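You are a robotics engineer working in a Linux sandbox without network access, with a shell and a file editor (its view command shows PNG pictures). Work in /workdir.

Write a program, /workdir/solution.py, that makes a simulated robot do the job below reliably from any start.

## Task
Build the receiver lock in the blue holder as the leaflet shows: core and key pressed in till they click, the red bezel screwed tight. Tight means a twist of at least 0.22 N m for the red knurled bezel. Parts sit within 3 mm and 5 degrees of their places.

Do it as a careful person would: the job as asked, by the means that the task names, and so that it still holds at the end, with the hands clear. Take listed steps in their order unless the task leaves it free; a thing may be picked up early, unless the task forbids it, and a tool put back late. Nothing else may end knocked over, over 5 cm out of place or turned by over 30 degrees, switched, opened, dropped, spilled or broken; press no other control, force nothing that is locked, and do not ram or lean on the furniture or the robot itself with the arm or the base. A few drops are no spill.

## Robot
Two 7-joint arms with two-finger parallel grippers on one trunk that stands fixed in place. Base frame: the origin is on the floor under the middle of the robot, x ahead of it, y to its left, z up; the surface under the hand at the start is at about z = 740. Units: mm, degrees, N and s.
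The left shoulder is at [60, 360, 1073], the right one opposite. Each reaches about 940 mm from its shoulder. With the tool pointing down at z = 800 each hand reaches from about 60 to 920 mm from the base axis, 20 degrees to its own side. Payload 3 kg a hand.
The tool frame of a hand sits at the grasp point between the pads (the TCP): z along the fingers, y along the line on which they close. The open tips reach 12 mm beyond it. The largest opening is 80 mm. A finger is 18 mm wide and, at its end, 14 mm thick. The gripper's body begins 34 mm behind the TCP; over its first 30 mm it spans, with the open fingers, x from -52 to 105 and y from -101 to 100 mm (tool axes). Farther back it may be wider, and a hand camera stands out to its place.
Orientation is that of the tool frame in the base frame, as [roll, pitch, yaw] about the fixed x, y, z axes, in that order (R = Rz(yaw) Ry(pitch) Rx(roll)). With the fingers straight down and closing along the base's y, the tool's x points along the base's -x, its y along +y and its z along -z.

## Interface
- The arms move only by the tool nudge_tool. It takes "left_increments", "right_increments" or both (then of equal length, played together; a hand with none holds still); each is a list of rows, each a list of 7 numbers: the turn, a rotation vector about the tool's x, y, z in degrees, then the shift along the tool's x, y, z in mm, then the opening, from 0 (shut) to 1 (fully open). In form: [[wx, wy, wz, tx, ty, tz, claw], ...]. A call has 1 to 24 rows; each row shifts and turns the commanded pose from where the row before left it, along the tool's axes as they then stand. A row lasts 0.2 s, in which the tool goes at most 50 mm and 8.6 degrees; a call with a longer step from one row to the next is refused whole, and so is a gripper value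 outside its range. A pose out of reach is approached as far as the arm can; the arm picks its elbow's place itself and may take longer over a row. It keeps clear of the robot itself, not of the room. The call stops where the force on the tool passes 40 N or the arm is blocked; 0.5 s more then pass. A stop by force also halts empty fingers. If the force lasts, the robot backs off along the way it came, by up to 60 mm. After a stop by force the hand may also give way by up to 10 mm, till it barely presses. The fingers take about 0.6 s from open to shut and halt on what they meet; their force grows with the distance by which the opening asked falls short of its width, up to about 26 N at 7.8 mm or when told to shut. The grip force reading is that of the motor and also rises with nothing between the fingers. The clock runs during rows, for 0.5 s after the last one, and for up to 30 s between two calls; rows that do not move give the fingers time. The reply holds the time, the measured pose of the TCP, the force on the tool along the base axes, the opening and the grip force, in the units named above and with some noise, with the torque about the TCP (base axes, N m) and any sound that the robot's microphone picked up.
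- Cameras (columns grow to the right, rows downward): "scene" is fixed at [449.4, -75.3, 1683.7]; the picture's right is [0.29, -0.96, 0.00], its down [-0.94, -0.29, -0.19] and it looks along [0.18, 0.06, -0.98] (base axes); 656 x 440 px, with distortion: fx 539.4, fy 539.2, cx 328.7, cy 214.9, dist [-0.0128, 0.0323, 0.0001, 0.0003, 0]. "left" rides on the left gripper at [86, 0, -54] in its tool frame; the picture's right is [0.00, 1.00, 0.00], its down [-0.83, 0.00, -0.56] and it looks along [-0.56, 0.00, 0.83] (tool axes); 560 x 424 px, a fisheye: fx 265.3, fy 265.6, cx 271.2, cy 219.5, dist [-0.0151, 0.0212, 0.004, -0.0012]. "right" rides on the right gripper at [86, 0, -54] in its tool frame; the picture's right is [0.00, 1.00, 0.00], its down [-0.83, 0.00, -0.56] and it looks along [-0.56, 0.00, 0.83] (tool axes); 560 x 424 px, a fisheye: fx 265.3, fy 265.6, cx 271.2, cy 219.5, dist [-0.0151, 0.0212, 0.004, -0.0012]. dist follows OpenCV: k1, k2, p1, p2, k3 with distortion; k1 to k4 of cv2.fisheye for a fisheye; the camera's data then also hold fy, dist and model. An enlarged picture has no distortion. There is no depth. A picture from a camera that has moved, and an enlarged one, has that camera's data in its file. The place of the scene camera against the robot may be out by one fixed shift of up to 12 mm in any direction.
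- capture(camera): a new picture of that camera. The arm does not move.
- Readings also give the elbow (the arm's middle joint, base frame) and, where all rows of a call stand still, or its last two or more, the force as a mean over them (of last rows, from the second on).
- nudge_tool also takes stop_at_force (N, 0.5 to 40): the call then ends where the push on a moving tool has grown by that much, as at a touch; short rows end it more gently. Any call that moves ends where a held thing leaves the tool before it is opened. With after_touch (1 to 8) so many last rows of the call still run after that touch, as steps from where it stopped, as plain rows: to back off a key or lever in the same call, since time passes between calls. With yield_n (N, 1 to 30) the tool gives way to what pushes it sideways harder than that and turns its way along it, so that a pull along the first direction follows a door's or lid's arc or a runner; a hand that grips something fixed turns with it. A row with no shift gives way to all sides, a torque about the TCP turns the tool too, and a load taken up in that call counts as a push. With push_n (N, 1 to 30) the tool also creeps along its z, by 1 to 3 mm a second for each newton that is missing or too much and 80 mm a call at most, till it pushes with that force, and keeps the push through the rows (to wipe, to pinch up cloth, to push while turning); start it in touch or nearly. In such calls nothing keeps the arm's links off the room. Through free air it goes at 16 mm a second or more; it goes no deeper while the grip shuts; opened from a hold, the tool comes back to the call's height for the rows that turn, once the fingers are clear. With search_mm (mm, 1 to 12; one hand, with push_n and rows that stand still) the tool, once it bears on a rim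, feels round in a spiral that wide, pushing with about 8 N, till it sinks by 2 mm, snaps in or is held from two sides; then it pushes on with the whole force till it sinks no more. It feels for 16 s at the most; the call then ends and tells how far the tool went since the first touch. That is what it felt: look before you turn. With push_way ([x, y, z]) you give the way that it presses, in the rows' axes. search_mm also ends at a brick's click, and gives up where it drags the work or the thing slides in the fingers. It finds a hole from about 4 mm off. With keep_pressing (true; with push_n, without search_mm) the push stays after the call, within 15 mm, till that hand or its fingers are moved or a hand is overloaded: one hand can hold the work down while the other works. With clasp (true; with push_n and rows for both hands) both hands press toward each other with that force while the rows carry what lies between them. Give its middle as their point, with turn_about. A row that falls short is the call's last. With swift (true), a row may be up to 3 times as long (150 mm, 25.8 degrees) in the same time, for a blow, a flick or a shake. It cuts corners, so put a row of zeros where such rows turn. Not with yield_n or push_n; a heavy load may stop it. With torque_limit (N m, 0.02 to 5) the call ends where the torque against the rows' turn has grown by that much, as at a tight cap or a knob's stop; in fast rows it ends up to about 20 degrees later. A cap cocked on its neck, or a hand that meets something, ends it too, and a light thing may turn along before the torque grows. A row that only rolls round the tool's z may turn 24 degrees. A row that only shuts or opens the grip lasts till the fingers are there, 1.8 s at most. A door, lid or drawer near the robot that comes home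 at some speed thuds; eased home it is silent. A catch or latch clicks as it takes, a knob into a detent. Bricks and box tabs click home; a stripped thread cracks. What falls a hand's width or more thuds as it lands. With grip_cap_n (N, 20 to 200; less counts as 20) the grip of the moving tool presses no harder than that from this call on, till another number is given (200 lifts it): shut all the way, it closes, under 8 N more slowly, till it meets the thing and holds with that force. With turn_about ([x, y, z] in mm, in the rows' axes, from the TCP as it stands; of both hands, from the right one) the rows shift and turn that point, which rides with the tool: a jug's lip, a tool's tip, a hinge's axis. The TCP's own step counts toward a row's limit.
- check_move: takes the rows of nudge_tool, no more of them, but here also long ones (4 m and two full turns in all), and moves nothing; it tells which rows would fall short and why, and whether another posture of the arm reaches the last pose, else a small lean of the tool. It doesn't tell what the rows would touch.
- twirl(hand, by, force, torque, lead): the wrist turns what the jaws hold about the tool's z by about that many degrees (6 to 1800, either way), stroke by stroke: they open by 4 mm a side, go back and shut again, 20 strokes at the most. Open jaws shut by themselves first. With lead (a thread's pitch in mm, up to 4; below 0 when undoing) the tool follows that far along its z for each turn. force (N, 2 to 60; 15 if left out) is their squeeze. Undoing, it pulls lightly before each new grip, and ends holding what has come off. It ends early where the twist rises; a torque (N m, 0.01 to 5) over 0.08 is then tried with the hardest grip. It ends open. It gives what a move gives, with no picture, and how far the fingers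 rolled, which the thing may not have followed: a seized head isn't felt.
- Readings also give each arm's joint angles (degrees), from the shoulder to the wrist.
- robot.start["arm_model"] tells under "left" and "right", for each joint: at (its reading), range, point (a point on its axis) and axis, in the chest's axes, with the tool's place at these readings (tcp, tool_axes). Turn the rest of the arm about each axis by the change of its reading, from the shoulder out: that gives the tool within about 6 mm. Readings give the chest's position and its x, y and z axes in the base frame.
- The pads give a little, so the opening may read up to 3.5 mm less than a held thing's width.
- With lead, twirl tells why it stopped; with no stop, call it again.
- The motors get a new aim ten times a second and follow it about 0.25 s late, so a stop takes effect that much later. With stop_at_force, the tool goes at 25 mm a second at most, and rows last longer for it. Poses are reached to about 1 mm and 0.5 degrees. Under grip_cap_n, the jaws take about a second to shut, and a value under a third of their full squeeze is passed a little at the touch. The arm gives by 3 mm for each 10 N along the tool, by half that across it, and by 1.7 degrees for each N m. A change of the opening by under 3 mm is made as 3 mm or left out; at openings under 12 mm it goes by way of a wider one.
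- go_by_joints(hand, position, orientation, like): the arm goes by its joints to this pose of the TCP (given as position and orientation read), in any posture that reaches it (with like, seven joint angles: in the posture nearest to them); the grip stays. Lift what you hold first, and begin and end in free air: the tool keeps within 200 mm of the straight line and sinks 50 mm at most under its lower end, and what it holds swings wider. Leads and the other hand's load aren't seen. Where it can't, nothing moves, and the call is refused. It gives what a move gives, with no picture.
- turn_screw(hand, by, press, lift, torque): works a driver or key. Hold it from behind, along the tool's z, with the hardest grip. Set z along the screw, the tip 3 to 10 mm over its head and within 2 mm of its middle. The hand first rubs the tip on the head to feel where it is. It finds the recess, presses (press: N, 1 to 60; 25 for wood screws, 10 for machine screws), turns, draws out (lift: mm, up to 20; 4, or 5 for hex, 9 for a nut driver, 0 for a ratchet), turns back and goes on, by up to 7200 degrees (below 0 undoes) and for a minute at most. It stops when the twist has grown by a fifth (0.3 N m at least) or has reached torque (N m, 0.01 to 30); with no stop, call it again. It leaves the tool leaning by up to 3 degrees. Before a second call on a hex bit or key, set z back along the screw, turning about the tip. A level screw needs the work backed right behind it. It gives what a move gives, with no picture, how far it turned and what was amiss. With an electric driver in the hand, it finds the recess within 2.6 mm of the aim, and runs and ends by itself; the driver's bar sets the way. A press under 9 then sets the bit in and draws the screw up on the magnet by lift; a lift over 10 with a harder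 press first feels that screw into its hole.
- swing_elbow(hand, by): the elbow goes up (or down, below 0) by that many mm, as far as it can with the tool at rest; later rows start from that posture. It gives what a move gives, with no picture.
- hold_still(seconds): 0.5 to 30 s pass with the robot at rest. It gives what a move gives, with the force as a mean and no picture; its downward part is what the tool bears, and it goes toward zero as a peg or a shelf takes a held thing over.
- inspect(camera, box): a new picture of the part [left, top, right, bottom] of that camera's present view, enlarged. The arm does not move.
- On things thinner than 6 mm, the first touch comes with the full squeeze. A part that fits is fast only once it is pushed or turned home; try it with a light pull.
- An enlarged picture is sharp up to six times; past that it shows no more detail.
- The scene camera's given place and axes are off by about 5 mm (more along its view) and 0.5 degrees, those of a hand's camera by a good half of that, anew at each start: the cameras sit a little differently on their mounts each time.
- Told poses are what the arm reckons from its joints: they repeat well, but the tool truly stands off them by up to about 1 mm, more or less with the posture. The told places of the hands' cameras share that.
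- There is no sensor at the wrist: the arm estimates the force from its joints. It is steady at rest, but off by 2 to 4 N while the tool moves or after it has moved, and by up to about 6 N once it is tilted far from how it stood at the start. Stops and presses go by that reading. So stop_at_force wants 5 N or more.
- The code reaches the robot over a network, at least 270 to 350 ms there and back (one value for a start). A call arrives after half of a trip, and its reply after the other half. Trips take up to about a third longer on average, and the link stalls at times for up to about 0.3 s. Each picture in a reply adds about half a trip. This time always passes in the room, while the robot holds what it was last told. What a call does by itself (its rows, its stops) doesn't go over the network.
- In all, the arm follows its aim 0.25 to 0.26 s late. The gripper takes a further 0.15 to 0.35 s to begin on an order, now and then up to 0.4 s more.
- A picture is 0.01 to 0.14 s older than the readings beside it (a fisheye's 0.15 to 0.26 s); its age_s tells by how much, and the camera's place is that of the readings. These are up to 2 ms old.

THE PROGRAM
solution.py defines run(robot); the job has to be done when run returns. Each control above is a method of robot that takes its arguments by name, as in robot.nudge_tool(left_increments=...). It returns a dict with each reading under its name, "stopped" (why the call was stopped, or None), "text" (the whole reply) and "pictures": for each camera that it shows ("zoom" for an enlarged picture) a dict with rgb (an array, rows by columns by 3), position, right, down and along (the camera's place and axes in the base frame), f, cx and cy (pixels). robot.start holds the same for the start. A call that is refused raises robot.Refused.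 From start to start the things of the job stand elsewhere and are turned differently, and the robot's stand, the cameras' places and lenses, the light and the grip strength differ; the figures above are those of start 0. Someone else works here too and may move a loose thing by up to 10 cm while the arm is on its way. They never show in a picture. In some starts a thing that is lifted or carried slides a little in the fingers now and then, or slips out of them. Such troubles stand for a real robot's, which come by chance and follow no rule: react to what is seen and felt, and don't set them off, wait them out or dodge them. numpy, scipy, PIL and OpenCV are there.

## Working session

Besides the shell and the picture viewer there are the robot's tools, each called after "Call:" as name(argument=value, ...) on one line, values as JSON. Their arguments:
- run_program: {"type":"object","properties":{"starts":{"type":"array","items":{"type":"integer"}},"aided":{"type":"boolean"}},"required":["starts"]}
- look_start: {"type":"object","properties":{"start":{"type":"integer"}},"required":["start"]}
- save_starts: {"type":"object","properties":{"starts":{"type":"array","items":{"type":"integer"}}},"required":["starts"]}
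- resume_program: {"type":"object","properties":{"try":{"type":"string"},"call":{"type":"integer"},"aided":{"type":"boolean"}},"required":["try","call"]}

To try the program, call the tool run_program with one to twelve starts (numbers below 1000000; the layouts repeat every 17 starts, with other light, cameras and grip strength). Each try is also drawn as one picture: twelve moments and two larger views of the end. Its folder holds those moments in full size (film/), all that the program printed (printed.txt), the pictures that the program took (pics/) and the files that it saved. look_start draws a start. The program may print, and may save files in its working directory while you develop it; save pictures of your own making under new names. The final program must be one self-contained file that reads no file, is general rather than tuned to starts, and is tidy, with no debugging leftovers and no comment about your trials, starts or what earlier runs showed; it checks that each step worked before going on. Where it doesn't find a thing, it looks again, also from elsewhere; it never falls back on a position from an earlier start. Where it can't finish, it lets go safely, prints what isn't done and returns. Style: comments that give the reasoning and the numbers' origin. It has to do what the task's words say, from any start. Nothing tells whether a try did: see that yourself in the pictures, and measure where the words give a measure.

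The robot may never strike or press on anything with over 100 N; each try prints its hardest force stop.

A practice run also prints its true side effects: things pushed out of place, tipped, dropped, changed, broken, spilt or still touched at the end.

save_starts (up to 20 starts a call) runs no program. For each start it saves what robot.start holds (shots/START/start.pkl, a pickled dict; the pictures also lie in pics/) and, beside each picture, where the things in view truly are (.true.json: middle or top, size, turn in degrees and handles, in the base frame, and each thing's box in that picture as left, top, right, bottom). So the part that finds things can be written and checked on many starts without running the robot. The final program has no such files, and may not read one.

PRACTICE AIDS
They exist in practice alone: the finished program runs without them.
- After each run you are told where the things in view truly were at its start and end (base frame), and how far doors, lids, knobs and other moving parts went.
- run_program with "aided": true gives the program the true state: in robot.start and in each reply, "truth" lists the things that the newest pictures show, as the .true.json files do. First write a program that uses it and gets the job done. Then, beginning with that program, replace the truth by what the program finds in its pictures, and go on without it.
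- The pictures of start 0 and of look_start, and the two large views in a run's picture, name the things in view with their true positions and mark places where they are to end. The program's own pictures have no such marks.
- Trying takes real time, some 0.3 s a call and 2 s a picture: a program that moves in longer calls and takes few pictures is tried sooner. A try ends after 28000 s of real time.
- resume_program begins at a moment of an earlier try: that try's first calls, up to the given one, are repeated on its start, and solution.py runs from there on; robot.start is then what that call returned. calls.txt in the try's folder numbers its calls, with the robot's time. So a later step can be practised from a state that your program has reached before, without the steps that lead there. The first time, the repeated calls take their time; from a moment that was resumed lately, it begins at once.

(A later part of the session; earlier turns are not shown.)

```bash
cd /workdir && cat dev/p5_arm.py
```

```text
# ----------------------------------------------------------------------------
# The arms
# ----------------------------------------------------------------------------

FULL_OPENING = 80.0


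class Trouble(Exception):
    """A step didn't go as planned; whoever catches this looks again and tries anew."""


class Moved(Trouble):
    """The thing of this name isn't where it was."""


class Kinematics:
    """An arm's joints, for many poses at a time."""

    def __init__(self, start, side):
        model = start["arm_model"][side]
        chest = frame(*start["chest axes"], start["chest position"])
        self.zero = np.array(model["at"])
        self.points = apply(chest, model["point"])
        self.axes = unit(np.array(model["axis"]) @ chest[:3, :3].T)
        self.tool = chest @ frame(*model["tool_axes"], model["tcp"])
        self.low, self.high = np.array(model["range"]).T + [[5], [-5]]
        self.low[3] = 36  # the arm is straight at 27 degrees, where it can't be steered

    def chain(self, joints):
        """Tool poses, and each joint's point and axis."""
        joints = np.atleast_2d(joints)
        link = np.tile(np.eye(4), (len(joints), 1, 1))
        points, axes = [], []
        for point, axis, angle in zip(self.points, self.axes, np.radians(joints - self.zero).T):
            points.append(link[:, :3, :3] @ point + link[:, :3, 3])
            axes.append(link[:, :3, :3] @ axis)
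            link[:, :3, :3] = Rotation.from_rotvec(axes[-1] * angle[:, None]).as_matrix() \
                @ link[:, :3, :3]
            link[:, :3, 3] = points[-1] - link[:, :3, :3] @ point
        return link @ self.tool, np.stack(points, axis=1), np.stack(axes, axis=1)

    def cramp(self, joints):
        """How far each joint is into the last 25 degrees of its range, signed, as a fraction."""
        return (np.maximum(joints - self.high + 25, 0) - np.maximum(self.low + 25 - joints, 0)) / 25

    def solve(self, poses):
        """Joint angles with the elbow up, and their strain, which is infinite out of reach."""
        poses = np.reshape(poses, (-1, 4, 4))
        joints = np.tile([0.0, 20, 0, 110, 0, 50, 0], (len(poses), 1))
        roll_middle = (self.low[6] + self.high[6]) / 2
        for k in range(45):
            tool, points, axes = self.chain(joints)
            askew = poses[:, :3, :3] @ tool[:, :3, :3].transpose(0, 2, 1)
            error = np.hstack([(poses[:, :3, 3] - tool[:, :3, 3]) / 300,
                               Rotation.from_matrix(askew).as_rotvec()])
            jacobian = np.concatenate([np.cross(axes, tool[:, None, :3, 3] - points) / 300, axes], 2)
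            ease = -0.25 * self.cramp(joints) * (10 < k < 38)
            ease[:, 2] -= 0.15 * np.radians(joints[:, 2]) * (k < 38)
            rest = error - (ease[:, None] @ jacobian)[:, 0]
            damped = jacobian.transpose(0, 2, 1) @ jacobian + 0.002 * np.eye(6)
            step = np.degrees(ease + (jacobian @ np.linalg.solve(damped, rest[..., None]))[..., 0])
            joints += step * np.minimum(1, 25 / (np.abs(step).max(axis=1, keepdims=True) + 1e-9))
            if k < 15:  # the wrist's roll may still go round the other way
                joints[:, 6] = roll_middle + wrap(joints[:, 6] - roll_middle)
                joints[:, :6] = np.clip(joints[:, :6], self.low[:6], self.high[:6])
            else:
                joints = np.clip(joints, self.low, self.high)
        strain = (self.cramp(joints) ** 2).sum(axis=1) + (joints[:, 2] / 90) ** 2
        return joints, np.where(np.abs(error).max(axis=1) < 0.003, strain, np.inf)

    def balls(self, joints):
        """Balls of 65 mm radius that cover wrist, forearm and elbow."""
        _, points, axes = self.chain(joints)
        elbow, wrist = points[:, 3], points[:, 5]
        return np.stack([wrist + 60 * axes[:, 5], wrist - 60 * axes[:, 5],
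                         *[wrist + s * (elbow - wrist) for s in (0, 0.25, 0.5, 0.75, 1)]], axis=1)


def room(poses, opening, things, load=None, limit=20.0):
    """The least clearance of fingers, load and hand at each pose; the hand wants 4 mm more."""
    tips = [apply(pose, FINGER.skin) for pose in finger_poses(np.eye(4), opening)]
    if load:
        tips.append(apply(load[1], load[0].skin[::4]))
    return np.minimum(clearance(poses, np.vstack(tips), things, limit),
                      clearance(poses, HAND.skin, things, limit + 4) - 4)


class Arm:
    """One arm with its gripper and camera. world maps names to the (shape, pose) of things."""

    def __init__(self, robot, side, world, readings):
        self.robot, self.side, self.world, self.readings = robot, side, world, readings
        self.kinematics = Kinematics(robot.start, side)
        self.lens = robot.start["pictures"][side]
        self.mount = MOUNT
        self.claw = min(1.0, self.opening / FULL_OPENING)
        self.other = None
        self.held = None  # the shape and pose, in the tool frame, of what the fingers hold

    # -- readings

    @property
    def pose(self):
        pose = shift(*self.readings[self.side + "_position"])
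        pose[:3, :3] = Rotation.from_euler("xyz", self.readings[self.side + "_orientation"],
                                           degrees=True).as_matrix()
        return pose

    @property
    def opening(self):
        return self.readings[self.side + "_opening"]

    @property
    def joints(self):
        return np.array(self.readings[self.side + "_joint angles"])

    @property
    def force(self):
        return np.array(self.readings[self.side + "_wrist_force"])

    def call(self, control, **arguments):
        try:
            reply = getattr(self.robot, control)(**arguments)
        except self.robot.Refused as refusal:
            raise Trouble(f"{control} was refused: {refusal}") from None
        self.readings.update(reply)
        return reply

    # -- room to move

    def outline(self):
        """The hand and its load as things in another's way."""
        load = [(self.held[0], self.pose @ self.held[1])] if self.held else []
        return hand_outline(self.pose, self.opening) + load

    def things(self, *but):
        """All that this hand must keep clear of."""
        return [thing for name, thing in self.world.items() if name not in but] + self.other.outline()

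    def room(self, poses):
        return room(poses, self.opening, self.things(), self.held)

    def strain(self, poses):
        """Joint angles and their strain; that is infinite, too, where the links would touch."""
        joints, strain = self.kinematics.solve(poses)
        balls = self.kinematics.balls(joints)
        gap = balls[..., 2].min(axis=1) - TABLE_Z
        if "leaflet" in self.world:
            shape, pose = self.world["leaflet"]
            gaps = shape.distance(apply(inverse(pose), balls.reshape(-1, 3)))
            gap = np.minimum(gap, gaps.reshape(len(joints), -1).min(axis=1))
        return joints, np.where(gap > 80, strain, np.inf)

    # -- moving

    def rows_along(self, poses, stride=48.0):
        """Rows of nudge_tool from here through the poses, none over the limits of a row."""
        rows, here = [], self.pose
        for pose in poses:
            step = inverse(here) @ pose
            spin = turn_of(step)
            count = math.ceil(max(np.linalg.norm(step[:3, 3]) / stride,
                                  np.linalg.norm(spin) / 8.3, 1e-9))
            for k in range(count):
                way = turn(spin, k / count)[:3, :3].T @ step[:3, 3]
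                rows.append([*(spin / count), *(way / count), self.claw])
            here = pose
        return rows

    def still(self, count=1):
        return [[0.0] * 6 + [self.claw]] * count

    def nudge(self, rows, **options):
        """Play the rows; the reply is that of the last call, or of the one that was stopped."""
        for k in range(0, len(rows), 24):
            part = [[float(v) for v in row] for row in rows[k:k + 24]]
            reply = self.call("nudge_tool", **{self.side + "_increments": part}, **options)
            if reply["stopped"]:
                break
        return reply

    def miss(self, goal):
        """How far the tool is from the goal, in mm; a degree counts as one."""
        step = inverse(goal) @ self.pose
        return max(np.linalg.norm(step[:3, 3]), np.linalg.norm(turn_of(step)))

    def move(self, *poses, within=2.5, stride=48.0):
        """Go straight through the poses.

        The joints stick by half a mm, so a close tolerance takes a few corrections. The still
        row at the end lets the arm come to rest before its pose is read.
        """
        goal = poses[-1]
        for _ in range(4):
            stopped = self.nudge(self.rows_along(poses, stride) + self.still())["stopped"]
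            if stopped:
                raise Trouble(stopped)
            if self.miss(goal) < within or self.miss(goal) > 15:
                break
            poses = [goal]
        if self.miss(goal) > max(within, 2.5):
            raise Trouble(f"the {self.side} hand fell {self.miss(goal):.0f} mm short")

    def travel(self, goal):
        """Go to a pose in free air by the shortest way that is clear."""
        joints, strain = self.strain(goal)
        if strain[0] == np.inf:
            raise Trouble(f"the {self.side} hand can't reach that pose")
        start = self.pose
        # Turning as the joints would on their direct way keeps the wrist off its stops.
        count = 2 + int(np.abs(joints[0] - self.joints).max() / 6)
        fractions = np.linspace(0, 1, count)
        attitudes = self.kinematics.chain(self.joints + fractions[:, None] * (joints - self.joints))[0]
        attitudes[0], attitudes[-1] = start, goal
        if np.linalg.norm(turn_of(inverse(start) @ goal)) < 60 and abs(joints[0, 6] - self.joints[6]) < 120:
            attitudes = np.array([start @ turn(turn_of(inverse(start) @ goal), s) for s in fractions])
        ends = self.room([start, goal])
        for lift, back in ((0, 0), (30, 0), (70, 0), (70, 70), (130, 0), (130, 130), (220, 200)):
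            a, b = start[:3, 3] + [-back, 0, lift], goal[:3, 3] + [-back, 0, lift]
            a[2] = b[2] = max(a[2], b[2]) if lift > 100 else a[2]
            b[2] = b[2] if lift > 100 else goal[2, 3] + lift
            attitudes[:, :3, 3] = a + fractions[:, None] * (b - a)
            route = [start, shift(z=min(lift, 30)) @ start, *attitudes, shift(z=min(lift, 30)) @ goal, goal]
            dense = np.array([shift(*(s * (q[:3, 3] - p[:3, 3]))) @ p
                              for p, q in zip(route, route[1:])
                              for s in stations(np.linalg.norm(q[:3, 3] - p[:3, 3]), 12)])
            # Near its ends the way can't have more room than the ends have.
            away = [np.linalg.norm(dense[:, :3, 3] - end[:3, 3], axis=1) for end in (start, goal)]
            wanted = np.minimum(12, np.minimum(ends[0] + 0.15 * away[0], ends[1] + 0.15 * away[1]) - 1)
            if (self.room(dense) >= wanted).all():
                return self.move(*[q for p, q in zip(route, route[1:]) if not np.allclose(p, q)] or [goal])
        raise Trouble(f"no clear way for the {self.side} hand")

    def park(self):
        """Wait high at the robot's side, clear of the work and of the other arm."""
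        spot = shift(400, 480 if self.side == "left" else -480, 1050) @ DOWN
        if self.miss(spot) > 10:
            self.travel(spot)

    def set_opening(self, opening):
        self.claw = float(np.clip(opening / FULL_OPENING, 0, 1))
        return self.nudge(self.still(2))

    def feel(self, goal, force, stride=2.0):
        """Go slowly to the goal, but stop at a touch.

        A stop comes 0.25 s late; at a stride of 2 mm a row, that adds 2.5 mm and 8 N.
        """
        return self.nudge(self.rows_along([goal], stride) + self.still(), stop_at_force=force)

    def withdraw(self, distance):
        self.move(self.pose @ shift(z=-distance), stride=25)

    def let_go(self):
        self.held = None
        self.set_opening(self.opening + 9)
        self.withdraw(45)

    # -- looking

    def photograph(self, point, radius):
        """An enlarged picture of what lies within the radius of the point."""
        local = apply(inverse(self.pose @ self.mount), point)
        u, v = pixels(self.lens, local)
        half = self.lens["f"] * math.atan2(radius, np.linalg.norm(local))
        height, width = self.lens["rgb"].shape[:2]
        box = np.clip([u - half, v - half, u + half, v + half], 0, [width, height] * 2)
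        picture = self.call("inspect", camera=self.side, box=[int(b) for b in box])["pictures"]["zoom"]
        # The picture tells the attitude more finely; the position is to agree with the tool's.
        tool = camera_pose(picture) @ inverse(MOUNT)
        tool[:3, 3] = self.pose[:3, 3]
        view = View(picture, tool @ self.mount, hand_outline(tool, self.opening)[1:]
                    + hand_outline(self.other.pose, self.other.opening))
        view.tool = tool
        return view

    def viewpoints(self, point, distance, sight=-Z, yaws=range(-180, 180, 30)):
        """Reachable, clear tool poses that show the point about along the sight, best first."""
        poses, costs = [], []
        for yaw in yaws:
            for lean in (-12, 0, 15, 30):
                attitude = turn(Z, yaw) @ DOWN @ turn(Y, -lean)
                # Between these angles from the tool's z, neither fingers nor frame get in the way.
                wanted = attitude[:3, :3].T @ unit(sight)
                down = np.clip(math.degrees(math.atan2(-wanted[0], wanted[2])), 5, 36)
                aside = np.clip(math.degrees(math.asin(wanted[1])), -22, 22)
                line = (attitude @ turn(Y, -down) @ turn(X, -aside))[:3, 2]
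                poses.append(shift(*(point - distance * line - apply(attitude, MOUNT[:3, 3]))) @ attitude)
                costs.append((angle_between(line, sight) / 12) ** 2 + (lean / 40) ** 2)
        poses = np.array(poses)
        joints, strain = self.strain(poses)
        costs = costs + strain + np.abs(joints - self.joints).max(axis=1) / 90
        costs[self.room(poses) < 12] = np.inf
        return [poses[k] for k in np.argsort(costs) if costs[k] < np.inf]

    def face(self, point, distance, sight=-Z, **options):
        """Bring the camera to where it sees the point from about that far and along the sight."""
        trouble = Trouble(f"the {self.side} camera can't be brought there")
        for pose in self.viewpoints(point, distance, sight, **options)[:3]:
            try:
                return self.travel(pose)
            except Trouble as error:
                trouble = error
        raise trouble

    def calibrate(self):
        """Find where the camera truly sits (up to 6 mm off) by the look of the open fingers.

        That makes pictures right at the fingertips. The camera may be askew by 0.3 degrees as
        well, which is 0.2 mm at 40 mm from them, where the last look at anything is taken.
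        """
        self.set_opening(FULL_OPENING)
        view = self.photograph(self.pose[:3, 3], 58)
        view.screens = []
        fit = max((fit_shape(pad_lines(self.opening), view.tool @ shift(*offset), [view], reach=3,
                             finest=0.3, trust=(0.01, 5), slip=0.01)
                   for offset in product((-3.5, 0, 3.5), repeat=3)), key=lambda fit: fit.share)
        if fit.share < 0.4:
            raise Trouble(f"the {self.side} camera doesn't show its fingers clearly")
        self.mount = inverse(fit.pose) @ view.tool @ self.mount
        return fit
```

```bash
cd /workdir && cat dev/p6_grips.py dev/p7_job.py
```

```text
# ----------------------------------------------------------------------------
# Choosing grips
# ----------------------------------------------------------------------------


class Grip:
    """The tool's pose in a part's frame, the width between the pads, and what speaks against it."""

    def __init__(self, pose, width, cost=0.0, opening=None):
        self.pose, self.width, self.cost, self.opening = pose, width, cost, opening


def grip_pose(height, depth, roll, lean):
    """The point at that height on the part's axis lies at that z of the tool."""
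    return shift(z=height) @ turn(Z, roll) @ turn(Y, lean) @ DOWN @ shift(z=-depth)


def rolls_of(zone, pose):
    """The ways the pads may close on a zone; on a round one, the first of them is level."""
    if zone[3] is None:
        return heading(pose[2, :3]) + np.arange(0, 360, 15)
    return zone[3], zone[3] + 180


def contact(zone, tool):
    """The length of the zone that lies between the pads."""
    axis = np.outer(np.arange(zone[0], zone[1], 0.5), Z)
    return 0.5 * (FINGER.solids[0].distance(apply(inverse(tool), axis) + 5 * Y) < -0.4).sum()


def fitting(part, grips):
    """Those grips in which nothing but the pads' faces meets the part."""
    kept = []
    for width in {grip.width for grip in grips}:
        alike = [grip for grip in grips if grip.width == width]
        gaps = clearance([inverse(grip.pose) for grip in alike], part.shape.skin[::2],
                         hand_outline(np.eye(4), width + 0.8), limit=1.0)
        kept += [grip for grip, gap in zip(alike, gaps) if gap > 0.1]
    return kept


def building_grips(part, pose):
    """The grips with which a part can be built in."""
    zone, (height, depth, leans) = part.zones[0], part.hold
    return fitting(part, [
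        Grip(grip_pose(height, depth, roll, lean), zone[2], ((abs(lean) - leans[0]) / 20) ** 2)
        for roll in rolls_of(zone, pose) for lean in leans])


def lifting_grips(part, pose):
    """The grips from above with which a part can be lifted as it lies."""
    up, grips = pose[2, :3], []
    for zone in part.zones:
        heights = np.arange(zone[0] - 4, zone[1] + 5, max(2.5, (zone[1] - zone[0]) / 7))
        for roll in rolls_of(zone, pose):
            steepest = math.degrees(math.atan2(up @ turn(Z, roll)[:3, 0], up[2]))
            for lean in steepest + np.array([0, -12, 12, -24, 24, -36, 36]):
                attitude = grip_pose(0, 0, roll, lean)
                slant = angle_between(-attitude[:3, 2], up)
                if slant > 40:
                    continue
                for height, depth in product(heights, (3, 6, 9)):
                    tool = shift(z=height) @ attitude @ shift(z=-depth)
                    length = contact(zone, tool)
                    # A long line of contact near the part's middle keeps it from swinging.
                    cost = (max(0, 12 - length) / 5) ** 2 + (slant / 30) ** 2 + depth / 20 \
                        + abs(height - part.shape.middle[2]) / 30 + 2 * abs(up @ tool[:3, 1])
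                    if length >= 4:
                        grips.append(Grip(tool, zone[2], cost))
    return grips


def reachable(arm, pose, grips):
    """The grips that this arm can take and lift from, with its strain added to their cost."""
    if not grips:
        return []
    # Grips of one attitude lie within a few cm of each other, so one of them stands for all.
    kinds = [grip.pose[:3, :3].round(3).tobytes() for grip in grips]
    tools = dict(zip(kinds, (pose @ grip.pose for grip in grips)))
    poses = np.array(list(tools.values()))
    strain = arm.strain(np.vstack([poses, poses @ shift(z=-60)]))[1].reshape(2, -1).max(axis=0)
    strain = dict(zip(tools, strain))
    return [Grip(grip.pose, grip.width, grip.cost + strain[kind])
            for grip, kind in zip(grips, kinds) if strain[kind] < np.inf]


def with_room(part, pose, grips, things, least=0.7):
    """Yields the grips that the open fingers can get to, about best first, with their opening."""
    grips = sorted(grips, key=lambda grip: grip.cost)
    for first in range(0, len(grips), 50):
        found = []
        for grip in fitting(part, grips[first:first + 50]):
            tool = pose @ grip.pose
            if room(tool, grip.width, things, limit=3)[0] < least:
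                continue
            way = [tool @ shift(z=-back) for back in (0, 12, 30)]
            gap, margin = max((min(room(way, grip.width + 2 * margin, things, limit=3).min(),
                                   room(way, grip.width + 2 * margin, [(part.shape, pose)],
                                        limit=3).min() + 0.5), margin) for margin in (2.5, 5))
            if gap >= least:
                found.append(Grip(grip.pose, grip.width, grip.cost + 0.3 * (3 - gap) ** 2,
                                  grip.width + 2 * margin))
        yield from sorted(found, key=lambda grip: grip.cost)


def beside(grips, giver, width):
    """The grips that a second hand can take while the giver's tool (part's frame) holds on."""
    if not grips:
        return []
    things = hand_outline(giver, width) + hand_outline(giver, width + 8)[1:]
    way = np.array([[grip.pose @ shift(z=-back) for back in (0, 15, 40)] for grip in grips])
    gaps = np.minimum(*(room(way, grips[0].width + more, things, limit=5) for more in (0, 8)))
    return [Grip(grip.pose, grip.width, grip.cost + 0.15 * (5 - gap) ** 2, grip.width + 8)
            for grip, gap in zip(grips, gaps.reshape(-1, 3).min(axis=1)) if gap > 1.2]


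def meeting(giver, taker, grips, things):
    """Where the giver's tool is to be, and by which grip the taker is to take its load; or None.

    Each hand comes from its own side. Low places are preferred: from there a part falls less.
    """
    side = 1 if giver.side == "left" else -1
    attitudes = np.array([turn(Z, side * bearing) @ turn(Y, -slant) @ turn(Z, roll) @ DOWN
                          for bearing in (-30, -60, -90) for slant in (20, 45, 70, 90)
                          for roll in range(0, 360, 20)])
    grips = sorted(grips, key=lambda grip: grip.cost)[:12]
    steps = np.array([giver.held[1] @ grip.pose for grip in grips])
    for height in (110, 150, 200):
        gives = shift(540, 0, TABLE_Z + height) @ attitudes
        give_joints, give_strain = giver.strain(gives)
        give_strain[room(gives, giver.opening, things, giver.held) < 15] = np.inf
        takes = gives[:, None] @ steps
        fair = (give_strain < 1)[:, None] & (side * takes[..., 1, 2] > 0.2) & (takes[..., 2, 2] < 0.1)
        give, grip = np.nonzero(fair)
        if not len(give):
            continue
        takes = takes[give, grip]
        take_joints, take_strain = taker.strain(takes)
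        apart = np.linalg.norm(giver.kinematics.balls(give_joints[give])[:, :, None]
                               - taker.kinematics.balls(take_joints)[:, None], axis=3)
        costs = give_strain[give] + take_strain + [grips[k].cost for k in grip] \
            + np.abs(give_joints[give] - giver.joints).max(axis=1) / 150 \
            + takes[:, 2, 2] ** 2 / 4 + np.where(apart.min(axis=(1, 2)) > 200, 0, np.inf)
        for k in np.argsort(costs)[:30]:
            way = [takes[k], takes[k] @ shift(z=-70)]
            if costs[k] < np.inf and room(way, 50, things).min() > 15 \
                    and taker.strain(way)[1].max() < 1.5:
                return gives[give[k]], grips[grip[k]]
    return None
# ----------------------------------------------------------------------------
# The job
# ----------------------------------------------------------------------------


def middle_of(thing):
    return apply(thing[1], thing[0].middle)


class Job:
    def __init__(self, robot):
        self.world, readings = {"table": TABLE}, dict(robot.start)
        self.arms = [Arm(robot, side, self.world, readings) for side in ("right", "left")]
        self.arms[0].other, self.arms[1].other = self.arms[1], self.arms[0]
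        self.built = {}  # name: pose in the frame of the shell
        self.examined = set()  # loose parts whose poses were seen from close by

    def things(self, *but):
        return [thing for name, thing in self.world.items() if name not in but]

    # -- the lock as far as it is built

    def seat(self, part):
        """Where the part is to be let down."""
        holder = self.world["holder"][1]
        if part.name == "shell":
            return holder @ SHELL_SEAT
        if part.name == "pin":
            return holder @ SHELL_SEAT @ shift(x=PIN_STROKE) @ part.seat
        shell = self.world["shell"][1]
        # Lugs and blade go by the notches as they stand, which have 3 degrees of play.
        guide = self.built.get({"core": "barrel", "key": "core"}.get(part.name), np.eye(4))
        return shell @ part.seat @ turn(Z, heading(guide[:3, 0]))

    def put_lock(self, shell):
        for name, pose in self.built.items():
            self.world[name] = (self.world[name][0], shell @ pose)

    def see_holder(self, views, screens=()):
        old = self.world["holder"][1]
        fit = fit_shape(HOLDER, old, views, reach=3, finest=0.4, trust=((0.2, 0.2, 3), 3),
                        screens=[*screens, *self.things("table", "holder", "leaflet", "board")])
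        log("holder", fit.share, fit.pose[:3, 3] - old[:3, 3], turn_of(fit.pose @ inverse(old)))
        if fit.share < 0.35:
            raise Moved("holder")
        self.world["holder"] = (HOLDER, slipped(fit))
        if self.built:
            self.put_lock(slipped(fit) @ inverse(old) @ self.world["shell"][1])

    def see_lock(self, views, screens=()):
        old = self.world["shell"][1]
        lock = Group([(self.world[name][0], pose) for name, pose in self.built.items()
                      if name not in ("pin", "plunger")])
        around = [self.world[name] for name in ("holder", "pin") if name in self.world]
        fit = fit_shape(lock, old, views, reach=2.5, trust=((0.4, 0.4, 2), 2),
                        screens=[*screens, *around])
        log("lock", fit.share, fit.pose[:3, 3] - old[:3, 3], turn_of(fit.pose @ inverse(old)))
        if fit.share < 0.35:
            raise Moved("holder")
        self.put_lock(slipped(fit))

    def examine(self, part):
        """Find a loose part's pose from close by, from above and aslant."""
        shape, pose = self.world[part.name]
        middle = apply(pose, shape.middle)
        arm = self.arms[int(middle[1] > 0)]
        arm.other.park()
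        views = []
        for sight in (-Z, unit([0.6, 0, -0.8])):
            arm.face(middle, 150 + shape.radius, sight)
            views.append(arm.photograph(middle, shape.radius + 15))
        poses = [pose] + [guess for view in views for guess in guess_poses(shape, view, middle, 10, 3)]
        fit = best_fit(shape, poses, views, screens=self.things("table", part.name))
        log("examined", part.name, fit.share, apply(fit.pose, shape.middle), fit.pose[:3, 2])
        for view in views: shot(view, [(shape, fit.pose)], "examine")
        if fit.share < 0.35:
            raise Moved(part.name)
        self.world[part.name] = (shape, fit.pose)
        self.examined.add(part.name)

    # -- taking

    def see_held(self, arm, part, view=None):
        """Measure how the part sits in the fingers, which close on it along the tool's y."""
        shape, old = arm.held
        view = view or arm.photograph(apply(arm.pose @ old, shape.middle), shape.radius + 6)
        fit = fit_shape(shape, view.tool @ old, [view], reach=2.5, slip=0.05,
                        trust=((1.5, 6, 6), (1.5, 0.3, 2)), axes=view.tool[:3, :3])
        step = inverse(view.tool) @ fit.pose @ inverse(old)
        log("held", fit.share, apply(inverse(view.tool) @ fit.pose, shape.middle) - apply(old, shape.middle), turn_of(step), arm.opening)
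        shot(view, [(shape, fit.pose)], "held")
        if fit.share < 0.3:
            raise Trouble(f"the {part.name} doesn't show in the fingers")
        arm.held = (shape, inverse(view.tool) @ fit.pose)

    def close_in(self, arm, part, grip):
        """Come along the fingers' axis to the grip, looking twice on the way, and close."""
        shape, pose = self.world[part.name]
        arm.set_opening(max(grip.opening, min(grip.opening + 20, 45)))
        views = []
        for back, go in ((70, arm.travel), (30, arm.move)):
            go(pose @ grip.pose @ shift(z=-back))
            views.append(arm.photograph(apply(pose, shape.middle), shape.radius + 8))
            fit = fit_shape(shape, pose, views, reach=3, trust=(3, 3), slip=0.2,
                            screens=self.things("table", part.name))
            log("aim", fit.share, apply(fit.pose, shape.middle) - apply(pose, shape.middle), turn_of(fit.pose @ inverse(pose)))
            shot(views[-1], [(shape, fit.pose)], "aim")
            if fit.share < 0.33:
                raise Moved(part.name)
            pose = slipped(fit)
            self.world[part.name] = (shape, pose)
            if back == 70:
                arm.set_opening(grip.opening)
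        goal = pose @ grip.pose
        arm.move(goal @ shift(z=-22), within=0.6)
        arm.feel(goal, 10)
        if arm.miss(goal) > 0.6:
            arm.feel(goal, 10)
        if arm.miss(goal) > 2:
            arm.withdraw(40)
            raise Trouble(f"the fingers met something on the way to the {part.name}")
        log("at grip", (inverse(goal) @ arm.pose)[:3, 3], arm.force)
        arm.set_opening(grip.width - 4 if part.name == "boot" else 0)
        log("closed", arm.opening, arm.readings[arm.side + "_grip_force"], arm.force)
        if not grip.width - 5 < arm.opening < grip.width + 1.5:
            arm.set_opening(grip.opening)
            arm.withdraw(40)
            raise Trouble(f"the fingers didn't close on the {part.name}")
        held = inverse(arm.pose) @ pose
        held[1, 3] -= apply(held, grip.pose[2, 3] * Z)[1]  # closing has brought it to the middle
        arm.held = (shape, held)
        del self.world[part.name]
        self.examined.discard(part.name)

    def seatings(self, arm, part, grips):
        """For each grip: the cost of building the part in by it, and the best turn of the seat."""
        rolls = np.array([turn(Z, roll) for roll in range(0, 360, part.shape.period or 20)])
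        tools = self.seat(part) @ rolls @ np.array([grip.pose for grip in grips])[:, None]
        tools = tools.reshape(-1, 4, 4)
        steep = np.flatnonzero(tools[:, 2, 2] < -0.75)
        costs = np.full(len(tools), np.inf)
        if len(steep):
            low, high = (shift(z=z) @ tools[steep] for z in (part.drop, part.mouth + 45))
            joints, strain = arm.strain(np.vstack([low, high]))
            gap = room(low, grips[0].width + 6, self.things(part.name), limit=1)
            costs[steep] = strain.reshape(2, -1).max(axis=0) + np.where(gap > 0.2, 0, np.inf) \
                + 8 * (1 + low[:, 2, 2]) + np.abs(joints[:len(low), 6] - arm.joints[6]) / 400
        costs = costs.reshape(len(grips), -1)
        return costs.min(axis=1), rolls[costs.argmin(axis=1)]

    def seatable(self, arm, part, pose):
        """The grips by which this arm could build the part in."""
        grips = building_grips(part, pose)
        return [Grip(grip.pose, grip.width, grip.cost + cost)
                for grip, cost in zip(grips, self.seatings(arm, part, grips)[0]) if cost < np.inf]

    def choose(self, part):
        """An arm and a grip: to build the part in, else to hand it over, else to lay it nearer."""
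        pose, things = self.world[part.name][1], self.things(part.name)

        def best(options):
            options = [(grip.cost, k, arm, grip) for k, (arm, grip) in enumerate(options) if grip]
            return min(options)[2:] if options else None

        def first(arm, grips, wanted=lambda grip: True):
            return arm, next(filter(wanted, with_room(part, pose, grips, things)), None)

        final = {arm: self.seatable(arm, part, pose) for arm in self.arms}
        choice = best(first(arm, reachable(arm, pose, [
            grip for grip in final[arm] if (pose @ grip.pose)[2, 2] < -0.7])) for arm in self.arms)
        if choice and choice[1].cost < 6:
            return choice
        grips = lifting_grips(part, pose)
        grips = {arm: reachable(arm, pose, grips) for arm in self.arms}
        if abs(part.hold[2][0]) > 45 or pose[2, 2] < 0.8:
            choice = best(first(arm, grips[arm], lambda grip, arm=arm: beside(
                final[arm.other], grip.pose, grip.width)) for arm in self.arms
                if final[arm.other]) or choice
        choice = choice or best(first(arm, grips[arm]) for arm in self.arms)
        if not choice:
            raise Trouble(f"there is no way to take the {part.name}")
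        return choice

    def pick_up(self, part):
        arm, grip = self.choose(part)
        log("pick", part.name, arm.side, grip.cost, grip.opening, grip.pose[:3, 3], grip.pose[:3, 2])
        arm.other.park()
        pose = self.world[part.name][1]
        self.close_in(arm, part, grip)
        # The key has to be drawn along the slot of its stand.
        up = pose[:3, 2] if pose[2, 2] > 0.99 else Z
        arm.move(shift(*(35 * up)) @ arm.pose, stride=15)
        self.see_held(arm, part)

    def hand_over(self, giver, part):
        """Pass the part to the other hand; False if there is no way to."""
        taker, held = giver.other, giver.held[1]
        grips = beside(self.seatable(taker, part, giver.pose @ held), inverse(held), giver.opening + 1)
        plan = grips and meeting(giver, taker, grips, self.things())
        if not plan:
            return False
        log("meet", plan[0][:3, 3], plan[0][:3, 2], plan[1].cost, (plan[0] @ held @ plan[1].pose)[:3, 2])
        giver.travel(plan[0])
        self.see_held(giver, part)
        self.world[part.name] = (part.shape, giver.pose @ giver.held[1])
        try:
            self.close_in(taker, part, plan[1])
        finally:
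            self.world.pop(part.name, None)
        giver.let_go()
        giver.park()
        self.see_held(taker, part)
        return True

    def set_down(self, arm, part):
        """Put the part on the table where both hands reach it, upright if it nearly is."""
        shape, held = arm.held
        pose = arm.pose @ held
        lean = angle_between(pose[:3, 2], Z)
        stance = min(part.stances, key=lambda s: abs(s - lean))
        pose = turn(unit(np.cross(Z, pose[:3, 2])), stance - lean) @ pose
        pose[:3, 3] = -pose[:3, :3] @ shape.middle
        pose[2, 3] += TABLE_Z - apply(pose, shape.skin)[:, 2].min()
        things = self.things("table")
        spots = np.array([shift(x, y) for x in range(440, 620, 30) for y in range(-120, 121, 30)])
        free = clearance(spots, apply(pose, shape.skin[::8]), things, limit=45)
        spot = spots[np.argmax(free - np.hypot(spots[:, 0, 3] - 540, spots[:, 1, 3]) / 20)]
        tools = np.array([spot @ turn(Z, yaw) @ pose @ inverse(held) for yaw in range(0, 360, 20)])
        joints, strain = arm.strain(tools)
        strain += np.abs(joints - arm.joints).max(axis=1) / 150
        strain[room(tools, arm.opening + 8, things) < 5] = np.inf
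        tool = tools[strain.argmin()]
        arm.other.park()
        arm.travel(shift(z=15) @ tool)
        arm.move(shift(z=3) @ tool)
        arm.feel(shift(z=-0.7) @ tool, 6, stride=0.7)
        self.world[part.name] = (shape, arm.pose @ held)
        arm.let_go()

    # -- building in

    def line_up(self, arm, part, roll):
        """Bring the part over its seat, measuring both in the same pictures."""
        views = []
        for above, go in ((45, arm.travel), (7, arm.move)):
            go(shift(z=part.mouth + above) @ self.seat(part) @ roll @ inverse(arm.held[1]))
            load = (part.shape, arm.pose @ arm.held[1])
            mouth = shift(z=part.mouth) @ self.seat(part)
            low = middle_of((part.shape, mouth)) - part.shape.radius * Z * (part.name != "pin")
            view = arm.photograph((middle_of(load) + low) / 2, 1.2 * part.shape.radius + 12 + above / 2)
            self.see_held(arm, part, view)
            view.screens.append((part.shape, view.tool @ arm.held[1]))
            views.append(view)
            if part.name in ("shell", "pin"):
                self.see_holder(views)
            else:
                self.see_lock(views)
            shot(view, [self.world[n] for n in ("holder", *self.built)] , "target")
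        return self.seat(part) @ roll @ inverse(arm.held[1])

    def place(self, arm, part, roll):
        arm.other.park()
        tool = self.line_up(arm, part, roll)
        arm.move(shift(z=part.mouth + 2) @ tool, within=0.35)
        log("lined up", (arm.pose @ inverse(tool))[:3, :3] @ tool[:3, 3] + (arm.pose @ inverse(tool))[:3, 3] - tool[:3, 3], turn_of(arm.pose @ inverse(tool)), arm.force)
        # The part goes down to its seat, or till the fingers are about to touch the lock.
        heights = np.arange(0, part.mouth, 0.5)
        gaps = room([shift(z=z) @ tool for z in heights], arm.opening + 1, self.things(), limit=1)
        stop = heights[gaps < 0.7].max(initial=-0.5) + 0.5
        stop = max(stop, {"boot": 12, "bezel": 6}.get(part.name, 0))
        reply = arm.feel(shift(z=stop) @ tool, 8)
        log("lowered", stop, arm.pose[:3, 3] - tool[:3, 3], arm.force, reply["stopped"])
        self.after(arm, part, tool)


def slipped(fit):
    """The fitted pose as the arm would reckon it in the posture of the last view."""
    return shift(*fit.slips[-1]) @ fit.pose
```

```bash
cd /workdir && cat dev/exp.py dev/p9_dev.py dev/build.py dev/rec.py solution.py; ls dev/p0* && cat dev/p0*
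```

```text
from main import *
from rec import Rec,quiet
import pickle,traceback
P={p.name:p for p in PARTS}
class Exp(Job):
    def seed(s,truth):
        T={t['name'].split()[-1]:t for t in truth}; w=s.world
        for n,sh in (('holder',HOLDER),('board',BOARD)): w[n]=(sh,shift(*T[n]['centre'][:2],740)@turn(Z,T[n]['yaw']))
        B=T['board']['centre']; l=T.get('leaflet',dict(centre=[B[0]+244,B[1]-200],yaw=-90))
        w['leaflet']=(LEAFLET,shift(*l['centre'][:2],740)@turn(Z,l['yaw']))
        for p in PARTS:
            t=T[p.name]; w[p.name]=(p.shape,shift(*t['centre'])@turn(Z,t['yaw'])@turn(X,t['tilt'])@shift(*-p.shape.middle))
    def save(s,n):
        pickle.dump(({k:v[1] for k,v in s.world.items()},s.built,[(a.mount,a.claw,a.held and a.held[1]) for a in s.arms]),open(n+'.pkl','wb')); log('SAVED',n,'calls',s.arms[0].robot.n)
    def restore(s,f,name=None):
        w,s.built,A=pickle.load(open(f,'rb')); S={'holder':HOLDER,'board':BOARD,'leaflet':LEAFLET,'table':TABLE[0],**{p.name:p.shape for p in PARTS}}
        s.world.update({k:(S[k],v) for k,v in w.items()})
        for a,(m,c,h) in zip(s.arms,A): a.mount,a.claw,a.held=m,c,(None if h is None else (S[name],h))
    def get(s,part):
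        for k in range(8):
            arm=next((a for a in s.arms if a.held),None)
            try:
                if not arm:
                    if part.name not in s.examined: s.examine(part)
                    s.pick_up(part); continue
                g=Grip(inverse(arm.held[1]),arm.opening); cost,roll=s.seatings(arm,part,[g]); lean=angle_between(-g.pose[:3,2],Z)
                log('seating',cost[0],lean)
                if cost[0]<np.inf and min(abs(lean-l) for l in part.hold[2])<9: return arm,roll[0]
                if not s.hand_over(arm,part): s.set_down(arm,part); s.examined.add(part.name)
            except Moved as e:
                log('MOVED',e); s.examined.discard(part.name)
                t=[t for t in s.arms[0].call('capture',camera='scene')['truth'] if t['name'].endswith(part.name)][0]
                sh,po=s.world[part.name]; s.world[part.name]=(sh,shift(*(t['centre']-apply(po,sh.middle)))@po)
    def review(s,arm,part):
        s.world[part.name]=(part.shape,s.seat(part) if part.name!='pin' else s.world['shell'][1]@part.seat)
        m=middle_of(s.world[part.name]); v=arm.photograph(m,part.shape.radius+20)
        if s.built: s.see_lock([v],[s.world[part.name]])
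        base=s.world[part.name][1] if part.name in('shell','pin') else s.seat(part)
        F=[fit_shape(part.shape,shift(z=z)@base,[v],reach=1.5,trust=((1,1,8),(.6,.6,3)),screens=s.things('table',part.name)) for z in (0,2,4,7,10,14,20,26)]
        f=max(F,key=lambda f:f.score); log('review',[(round(f.share,2),int(f.length)) for f in F],(inverse(base)@f.pose)[:3,3],turn_of(inverse(base)@f.pose))
        shot(v,[(part.shape,f.pose)],'review'); return f
    def after(s,arm,part,tool):
        n=part.name
        if n in('shell','pin'):
            r=arm.feel(shift(z=-2)@tool,6,stride=.5); log('down',arm.pose[:3,3]-tool[:3,3],arm.force,r['stopped'])
        if n in('core','key'):
            r=arm.feel(shift(z=-8)@tool,30,stride=.6); log('press',arm.pose[:3,3]-tool[:3,3],arm.force,r['text'])
        if n=='bezel':
            r=arm.feel(shift(z=0)@tool,6,stride=.6); log('on thread',arm.pose[:3,3]-tool[:3,3],arm.force,r['stopped']); s.save('thread')
            for k in range(3):
                r=arm.call('twirl',hand=arm.side,by=900,force=20,torque=.3,lead=2); log('twirl',arm.pose[:3,3]-tool[:3,3],arm.force,r['text'])
                if r['stopped']: break
        pose=arm.pose@arm.held[1]
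        arm.let_go()
        if n=='pin':
            H=s.world['holder'][1]; arm.set_opening(0); s.world['pin']=(PIN,pose)
            end=apply(inverse(H),apply(pose,130*Z))[0]
            T=[H@shift(end+8.6+4,0,34)@turn(Z,y)@DOWN for y in (0,180)]; j,st=arm.strain(T); t=T[np.argmin(st+np.abs(j-arm.joints).max(1)/200)]
            arm.travel(shift(z=30)@t); arm.move(t); d=-H[:3,0]
            r=arm.feel(shift(*d*33)@t,8); log('push1',(arm.pose[:3,3]-t[:3,3])@d,arm.force,r['stopped'])
            r=arm.feel(shift(*d*41)@t,7,stride=.5); log('push2',(arm.pose[:3,3]-t[:3,3])@d,arm.force,r['stopped'])
            arm.move(shift(*-d*4)@arm.pose); arm.withdraw(60); arm.set_opening(60)
        f=s.review(arm,part)
        if n=='shell': s.world[n]=(SHELL,f.pose); s.built[n]=np.eye(4)
        else:
            rel=inverse(s.world['shell'][1])@f.pose
            s.built[n]=part.seat@turn(Z,heading(rel[:3,0]) if part.shape.period else 0); s.put_lock(s.world['shell'][1])
        s.save(n)
def go(robot,names,state=None):
    quiet(); robot=Rec(robot); j=Exp(robot)
    try:
        if state: j.restore(state)
        else:
            j.seed(robot.start['truth'])
            for a in j.arms: f=a.calibrate(); log('cal',f.share,(inverse(MOUNT)@a.mount)[:3,3])
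        for n in names:
            log('=====',n); arm,roll=j.get(P[n]); j.place(arm,P[n],roll)
        for a in j.arms: a.park()
    except Exception: print(traceback.format_exc())
import time as _time
_T0=_time.time(); _N=[0]
def log(*a):
    print(f"[{_time.time()-_T0:4.0f}]",*[round(float(x),2) if isinstance(x,float) else x for x in a])
def shot(view,items,tag):
    im=(255*(view.rgb[...,::-1]/255.)**0.7).astype(np.uint8)
    for sh,pose in items:
        P,T=view.edges_of(sh,pose,[i for i in items if i[0] is not sh])
        for u in view.project(apply(pose,P)): cv2.circle(im,(int(u[0]*16),int(u[1]*16)),10,(0,255,0),-1,cv2.LINE_AA,4)
    _N[0]+=1; cv2.imwrite(f"s{_N[0]:03d}_{tag}.jpg",im); print(f"    s{_N[0]:03d}_{tag}")
"""joins the pieces into dev/main.py"""
import glob
parts=[open(f).read().strip('\n') for f in sorted(glob.glob('/workdir/dev/p[0-9]*_*.py'))]
open('/workdir/dev/main.py','w').write('\n\n\n'.join(parts)+'\n')
import pickle,os,copy,time
class Rec:
    """records every call and reply (without pixels) for offline work"""
    def __init__(s,robot):
        s._r=robot; s.n=0; s.start=robot.start; s.Refused=robot.Refused; s._f=open('log.pkl','wb'); s._put('start',{},robot.start); s.t0=time.time()
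    def _put(s,n,k,o):
        import cv2
        if isinstance(o,dict):
            o=dict(o); o['pictures']={c:{**p,'rgb':cv2.imencode('.jpg',p['rgb'],[1,97,cv2.IMWRITE_JPEG_SAMPLING_FACTOR,cv2.IMWRITE_JPEG_SAMPLING_FACTOR_444])[1]} for c,p in o.get('pictures',{}).items()}
        pickle.dump((n,k,o),s._f); s._f.flush()
    def __getattr__(s,n):
        f=getattr(s._r,n)
        def g(**k):
            s.n+=1
            try: o=f(**k)
            except s.Refused as e: s._put(n,k,str(e)); raise
            s._put(n,k,o); return o
        return g
def load(d):
    import cv2
    out=[];f=open(os.path.join(d,'log.pkl'),'rb')
    while True:
        try: n,k,o=pickle.load(f)
        except EOFError: return out
        if isinstance(o,dict):
            for p in o['pictures'].values(): p['rgb']=cv2.imdecode(p['rgb'],1)
        out.append((n,k,o))
def quiet():
    import sys,numpy as np
    np.set_printoptions(precision=2,suppress=True,linewidth=160)
    sys.stdout=open('out.txt','w',buffering=1)
import sys; sys.path.insert(0,'/workdir/dev')
from exp import *
def run(robot): go(robot,[p.name for p in PARTS])ls: cannot access 'dev/p0*': No such file or directory
```

```bash
cd /workdir && ls runs/011_start0 runs/011_start0/film; tail -30 runs/011_start0/out.txt; tail -25 runs/011_start0/calls.txt | cut -c1-200; ls start0/pics
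```

```text
runs/011_start0:
barrel.pkl
calls.txt
core.pkl
film
film.png
log.pkl
out.txt
pics
pin.pkl
plunger.pkl
printed.txt
s001_examine.jpg
s002_examine.jpg
s003_aim.jpg
s004_aim.jpg
s005_held.jpg
s006_held.jpg
s007_target.jpg
s008_held.jpg
s009_target.jpg
s010_review.jpg
s011_examine.jpg
s012_examine.jpg
s013_aim.jpg
s014_aim.jpg
s015_held.jpg
s016_aim.jpg
s017_aim.jpg
s018_held.jpg
s019_held.jpg
s020_target.jpg
s021_held.jpg
s022_target.jpg
s023_review.jpg
s024_examine.jpg
s025_examine.jpg
s026_aim.jpg
s027_aim.jpg
s028_held.jpg
s029_held.jpg
s030_aim.jpg
s031_aim.jpg
s032_held.jpg
s033_held.jpg
s034_target.jpg
s035_held.jpg
s036_target.jpg
s037_review.jpg
s038_examine.jpg
s039_examine.jpg
s040_aim.jpg
s041_aim.jpg
s042_held.jpg
s043_held.jpg
s044_target.jpg
s045_held.jpg
s046_target.jpg
s047_review.jpg
s048_examine.jpg
s049_examine.jpg
s050_aim.jpg
s051_aim.jpg
s052_held.jpg
s053_held.jpg
s054_aim.jpg
s055_aim.jpg
s056_held.jpg
s057_held.jpg
s058_target.jpg
s059_held.jpg
s060_target.jpg
s061_review.jpg
s062_examine.jpg
s063_examine.jpg
s064_aim.jpg
s065_aim.jpg
s066_held.jpg
shell.pkl
solution.py

runs/011_start0/film:
00_0s.png
01_29s.png
02_49s.png
03_75s.png
04_106s.png
05_133s.png
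06_158s.png
07_197s.png
08_247s.png
09_309s.png
10_367s.png
11_451s.png
[ 409] review [(np.float64(0.68), 226), (np.float64(0.67), 246), (np.float64(0.32), 249), (np.float64(0.21), 250), (np.float64(0.08), 252), (np.float64(0.09), 275), (np.float64(0.12), 318), (np.float64(0.1), 319)] [-0.2  -0.09 -0.18] [-0.08  0.1  -0.86]
    s061_review
[ 409] SAVED core calls 223
[ 409] ===== boot
[ 422] examined boot 0.65 [602.37 269.73 762.36] [-0.   -0.01 -1.  ]
    s062_examine
    s063_examine
[ 423] pick boot left 0.19 45.8 [ 0.02  0.   11.14] [-0.01 -0.    1.  ]
[ 429] aim 0.68 [-0.27 -0.03 -0.05] [ 0.31  0.06 -0.  ]
    s064_aim
[ 432] aim 0.68 [0.21 0.15 0.04] [-0.16  0.07 -0.01]
    s065_aim
[ 436] at grip [-0.24 -0.01  0.27] [ 0.6 -0.9  2.2]
[ 437] closed 32.8 3.4 [-0.1 -0.6  1.7]
[ 441] held 0.04 [-1.    0.01  0.24] [ 0.12 -3.58  0.1 ] 33.1
    s066_held
Traceback (most recent call last):
  File "/workdir/dev/exp.py", line 77, in go
    log('=====',n); arm,roll=j.get(P[n]); j.place(arm,P[n],roll)
                             ~~~~~^^^^^^
  File "/workdir/dev/exp.py", line 25, in get
    s.pick_up(part); continue
    ~~~~~~~~~^^^^^^
  File "/workdir/dev/main.py", line 1444, in pick_up
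    self.see_held(arm, part)
    ~~~~~~~~~~~~~^^^^^^^^^^^
  File "/workdir/dev/main.py", line 1344, in see_held
    raise Trouble(f"the {part.name} doesn't show in the fingers")
main.Trouble: the boot doesn't show in the fingers

217 398.8 s nudge_tool
218 402.2 s nudge_tool
219 406.3 s nudge_tool
220 408.7 s nudge_tool
221 410.1 s nudge_tool
222 411.4 s nudge_tool
223 411.7 s inspect
224 417.7 s nudge_tool
225 419.8 s nudge_tool
226 425.4 s nudge_tool
227 425.7 s inspect
228 429.4 s nudge_tool
229 429.7 s inspect
230 434.4 s nudge_tool
231 437.9 s nudge_tool
232 438.2 s inspect
233 439.7 s nudge_tool
234 440.9 s nudge_tool
235 441.3 s inspect
236 442.8 s nudge_tool
237 446.0 s nudge_tool
238 447.2 s nudge_tool
239 448.9 s nudge_tool
240 450.5 s nudge_tool
241 450.8 s inspect
000_left.json
000_left.png
000_right.json
000_right.png
000_scene.json
000_scene.png
```

```bash
cd /workdir && cat dev/mont.py; cd runs/011_start0; python3 /workdir/dev/mont.py /workdir/tmp/m.png 3 s062_examine.jpg s063_examine.jpg s064_aim.jpg s065_aim.jpg s066_held.jpg s061_review.jpg; ls /workdir/tmp | head -50
```

```text
import sys,cv2,numpy as np
def mont(files,out,cols=2,flip=True,scale=1,label=True):
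    ims=[]
    for f in files:
        im=cv2.imread(f) if isinstance(f,str) else f
        if flip: im=im[::-1,::-1].copy()
        if scale!=1: im=cv2.resize(im,None,fx=scale,fy=scale,interpolation=cv2.INTER_AREA if scale<1 else cv2.INTER_CUBIC)
        if label and isinstance(f,str): cv2.putText(im,f.split('/')[-1][:-4],(4,14),0,0.5,(0,255,255),1)
        ims.append(im)
    H=max(i.shape[0] for i in ims);W=max(i.shape[1] for i in ims)
    rows=(len(ims)+cols-1)//cols
    M=np.zeros((rows*H,cols*W,3),np.uint8)
    for k,i in enumerate(ims): M[k//cols*H:k//cols*H+i.shape[0],k%cols*W:k%cols*W+i.shape[1]]=i
    cv2.imwrite(out,M)
if __name__=='__main__':
    mont(sys.argv[4:],sys.argv[1],int(sys.argv[2]),scale=float(sys.argv[3]))
a.png
cal5.png
cal8.png
ims.pkl
mount5.npy
mount5b.npy
mount8.npy
mount8b.npy
par.json
parts5.png
parts8.png
poses.pkl
poses2.pklTraceback (most recent call last):
  File "/workdir/dev/mont.py", line 16, in <module>
    mont(sys.argv[4:],sys.argv[1],int(sys.argv[2]),scale=float(sys.argv[3]))
                                                         ~~~~~^^^^^^^^^^^^^
ValueError: could not convert string to float: 's062_examine.jpg'
```

```bash
cd /workdir/runs/011_start0; python3 /workdir/dev/mont.py /workdir/tmp/m.png 3 0.8 s062_examine.jpg s063_examine.jpg s064_aim.jpg s065_aim.jpg s066_held.jpg s061_review.jpg
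```

```text
(no output)
```

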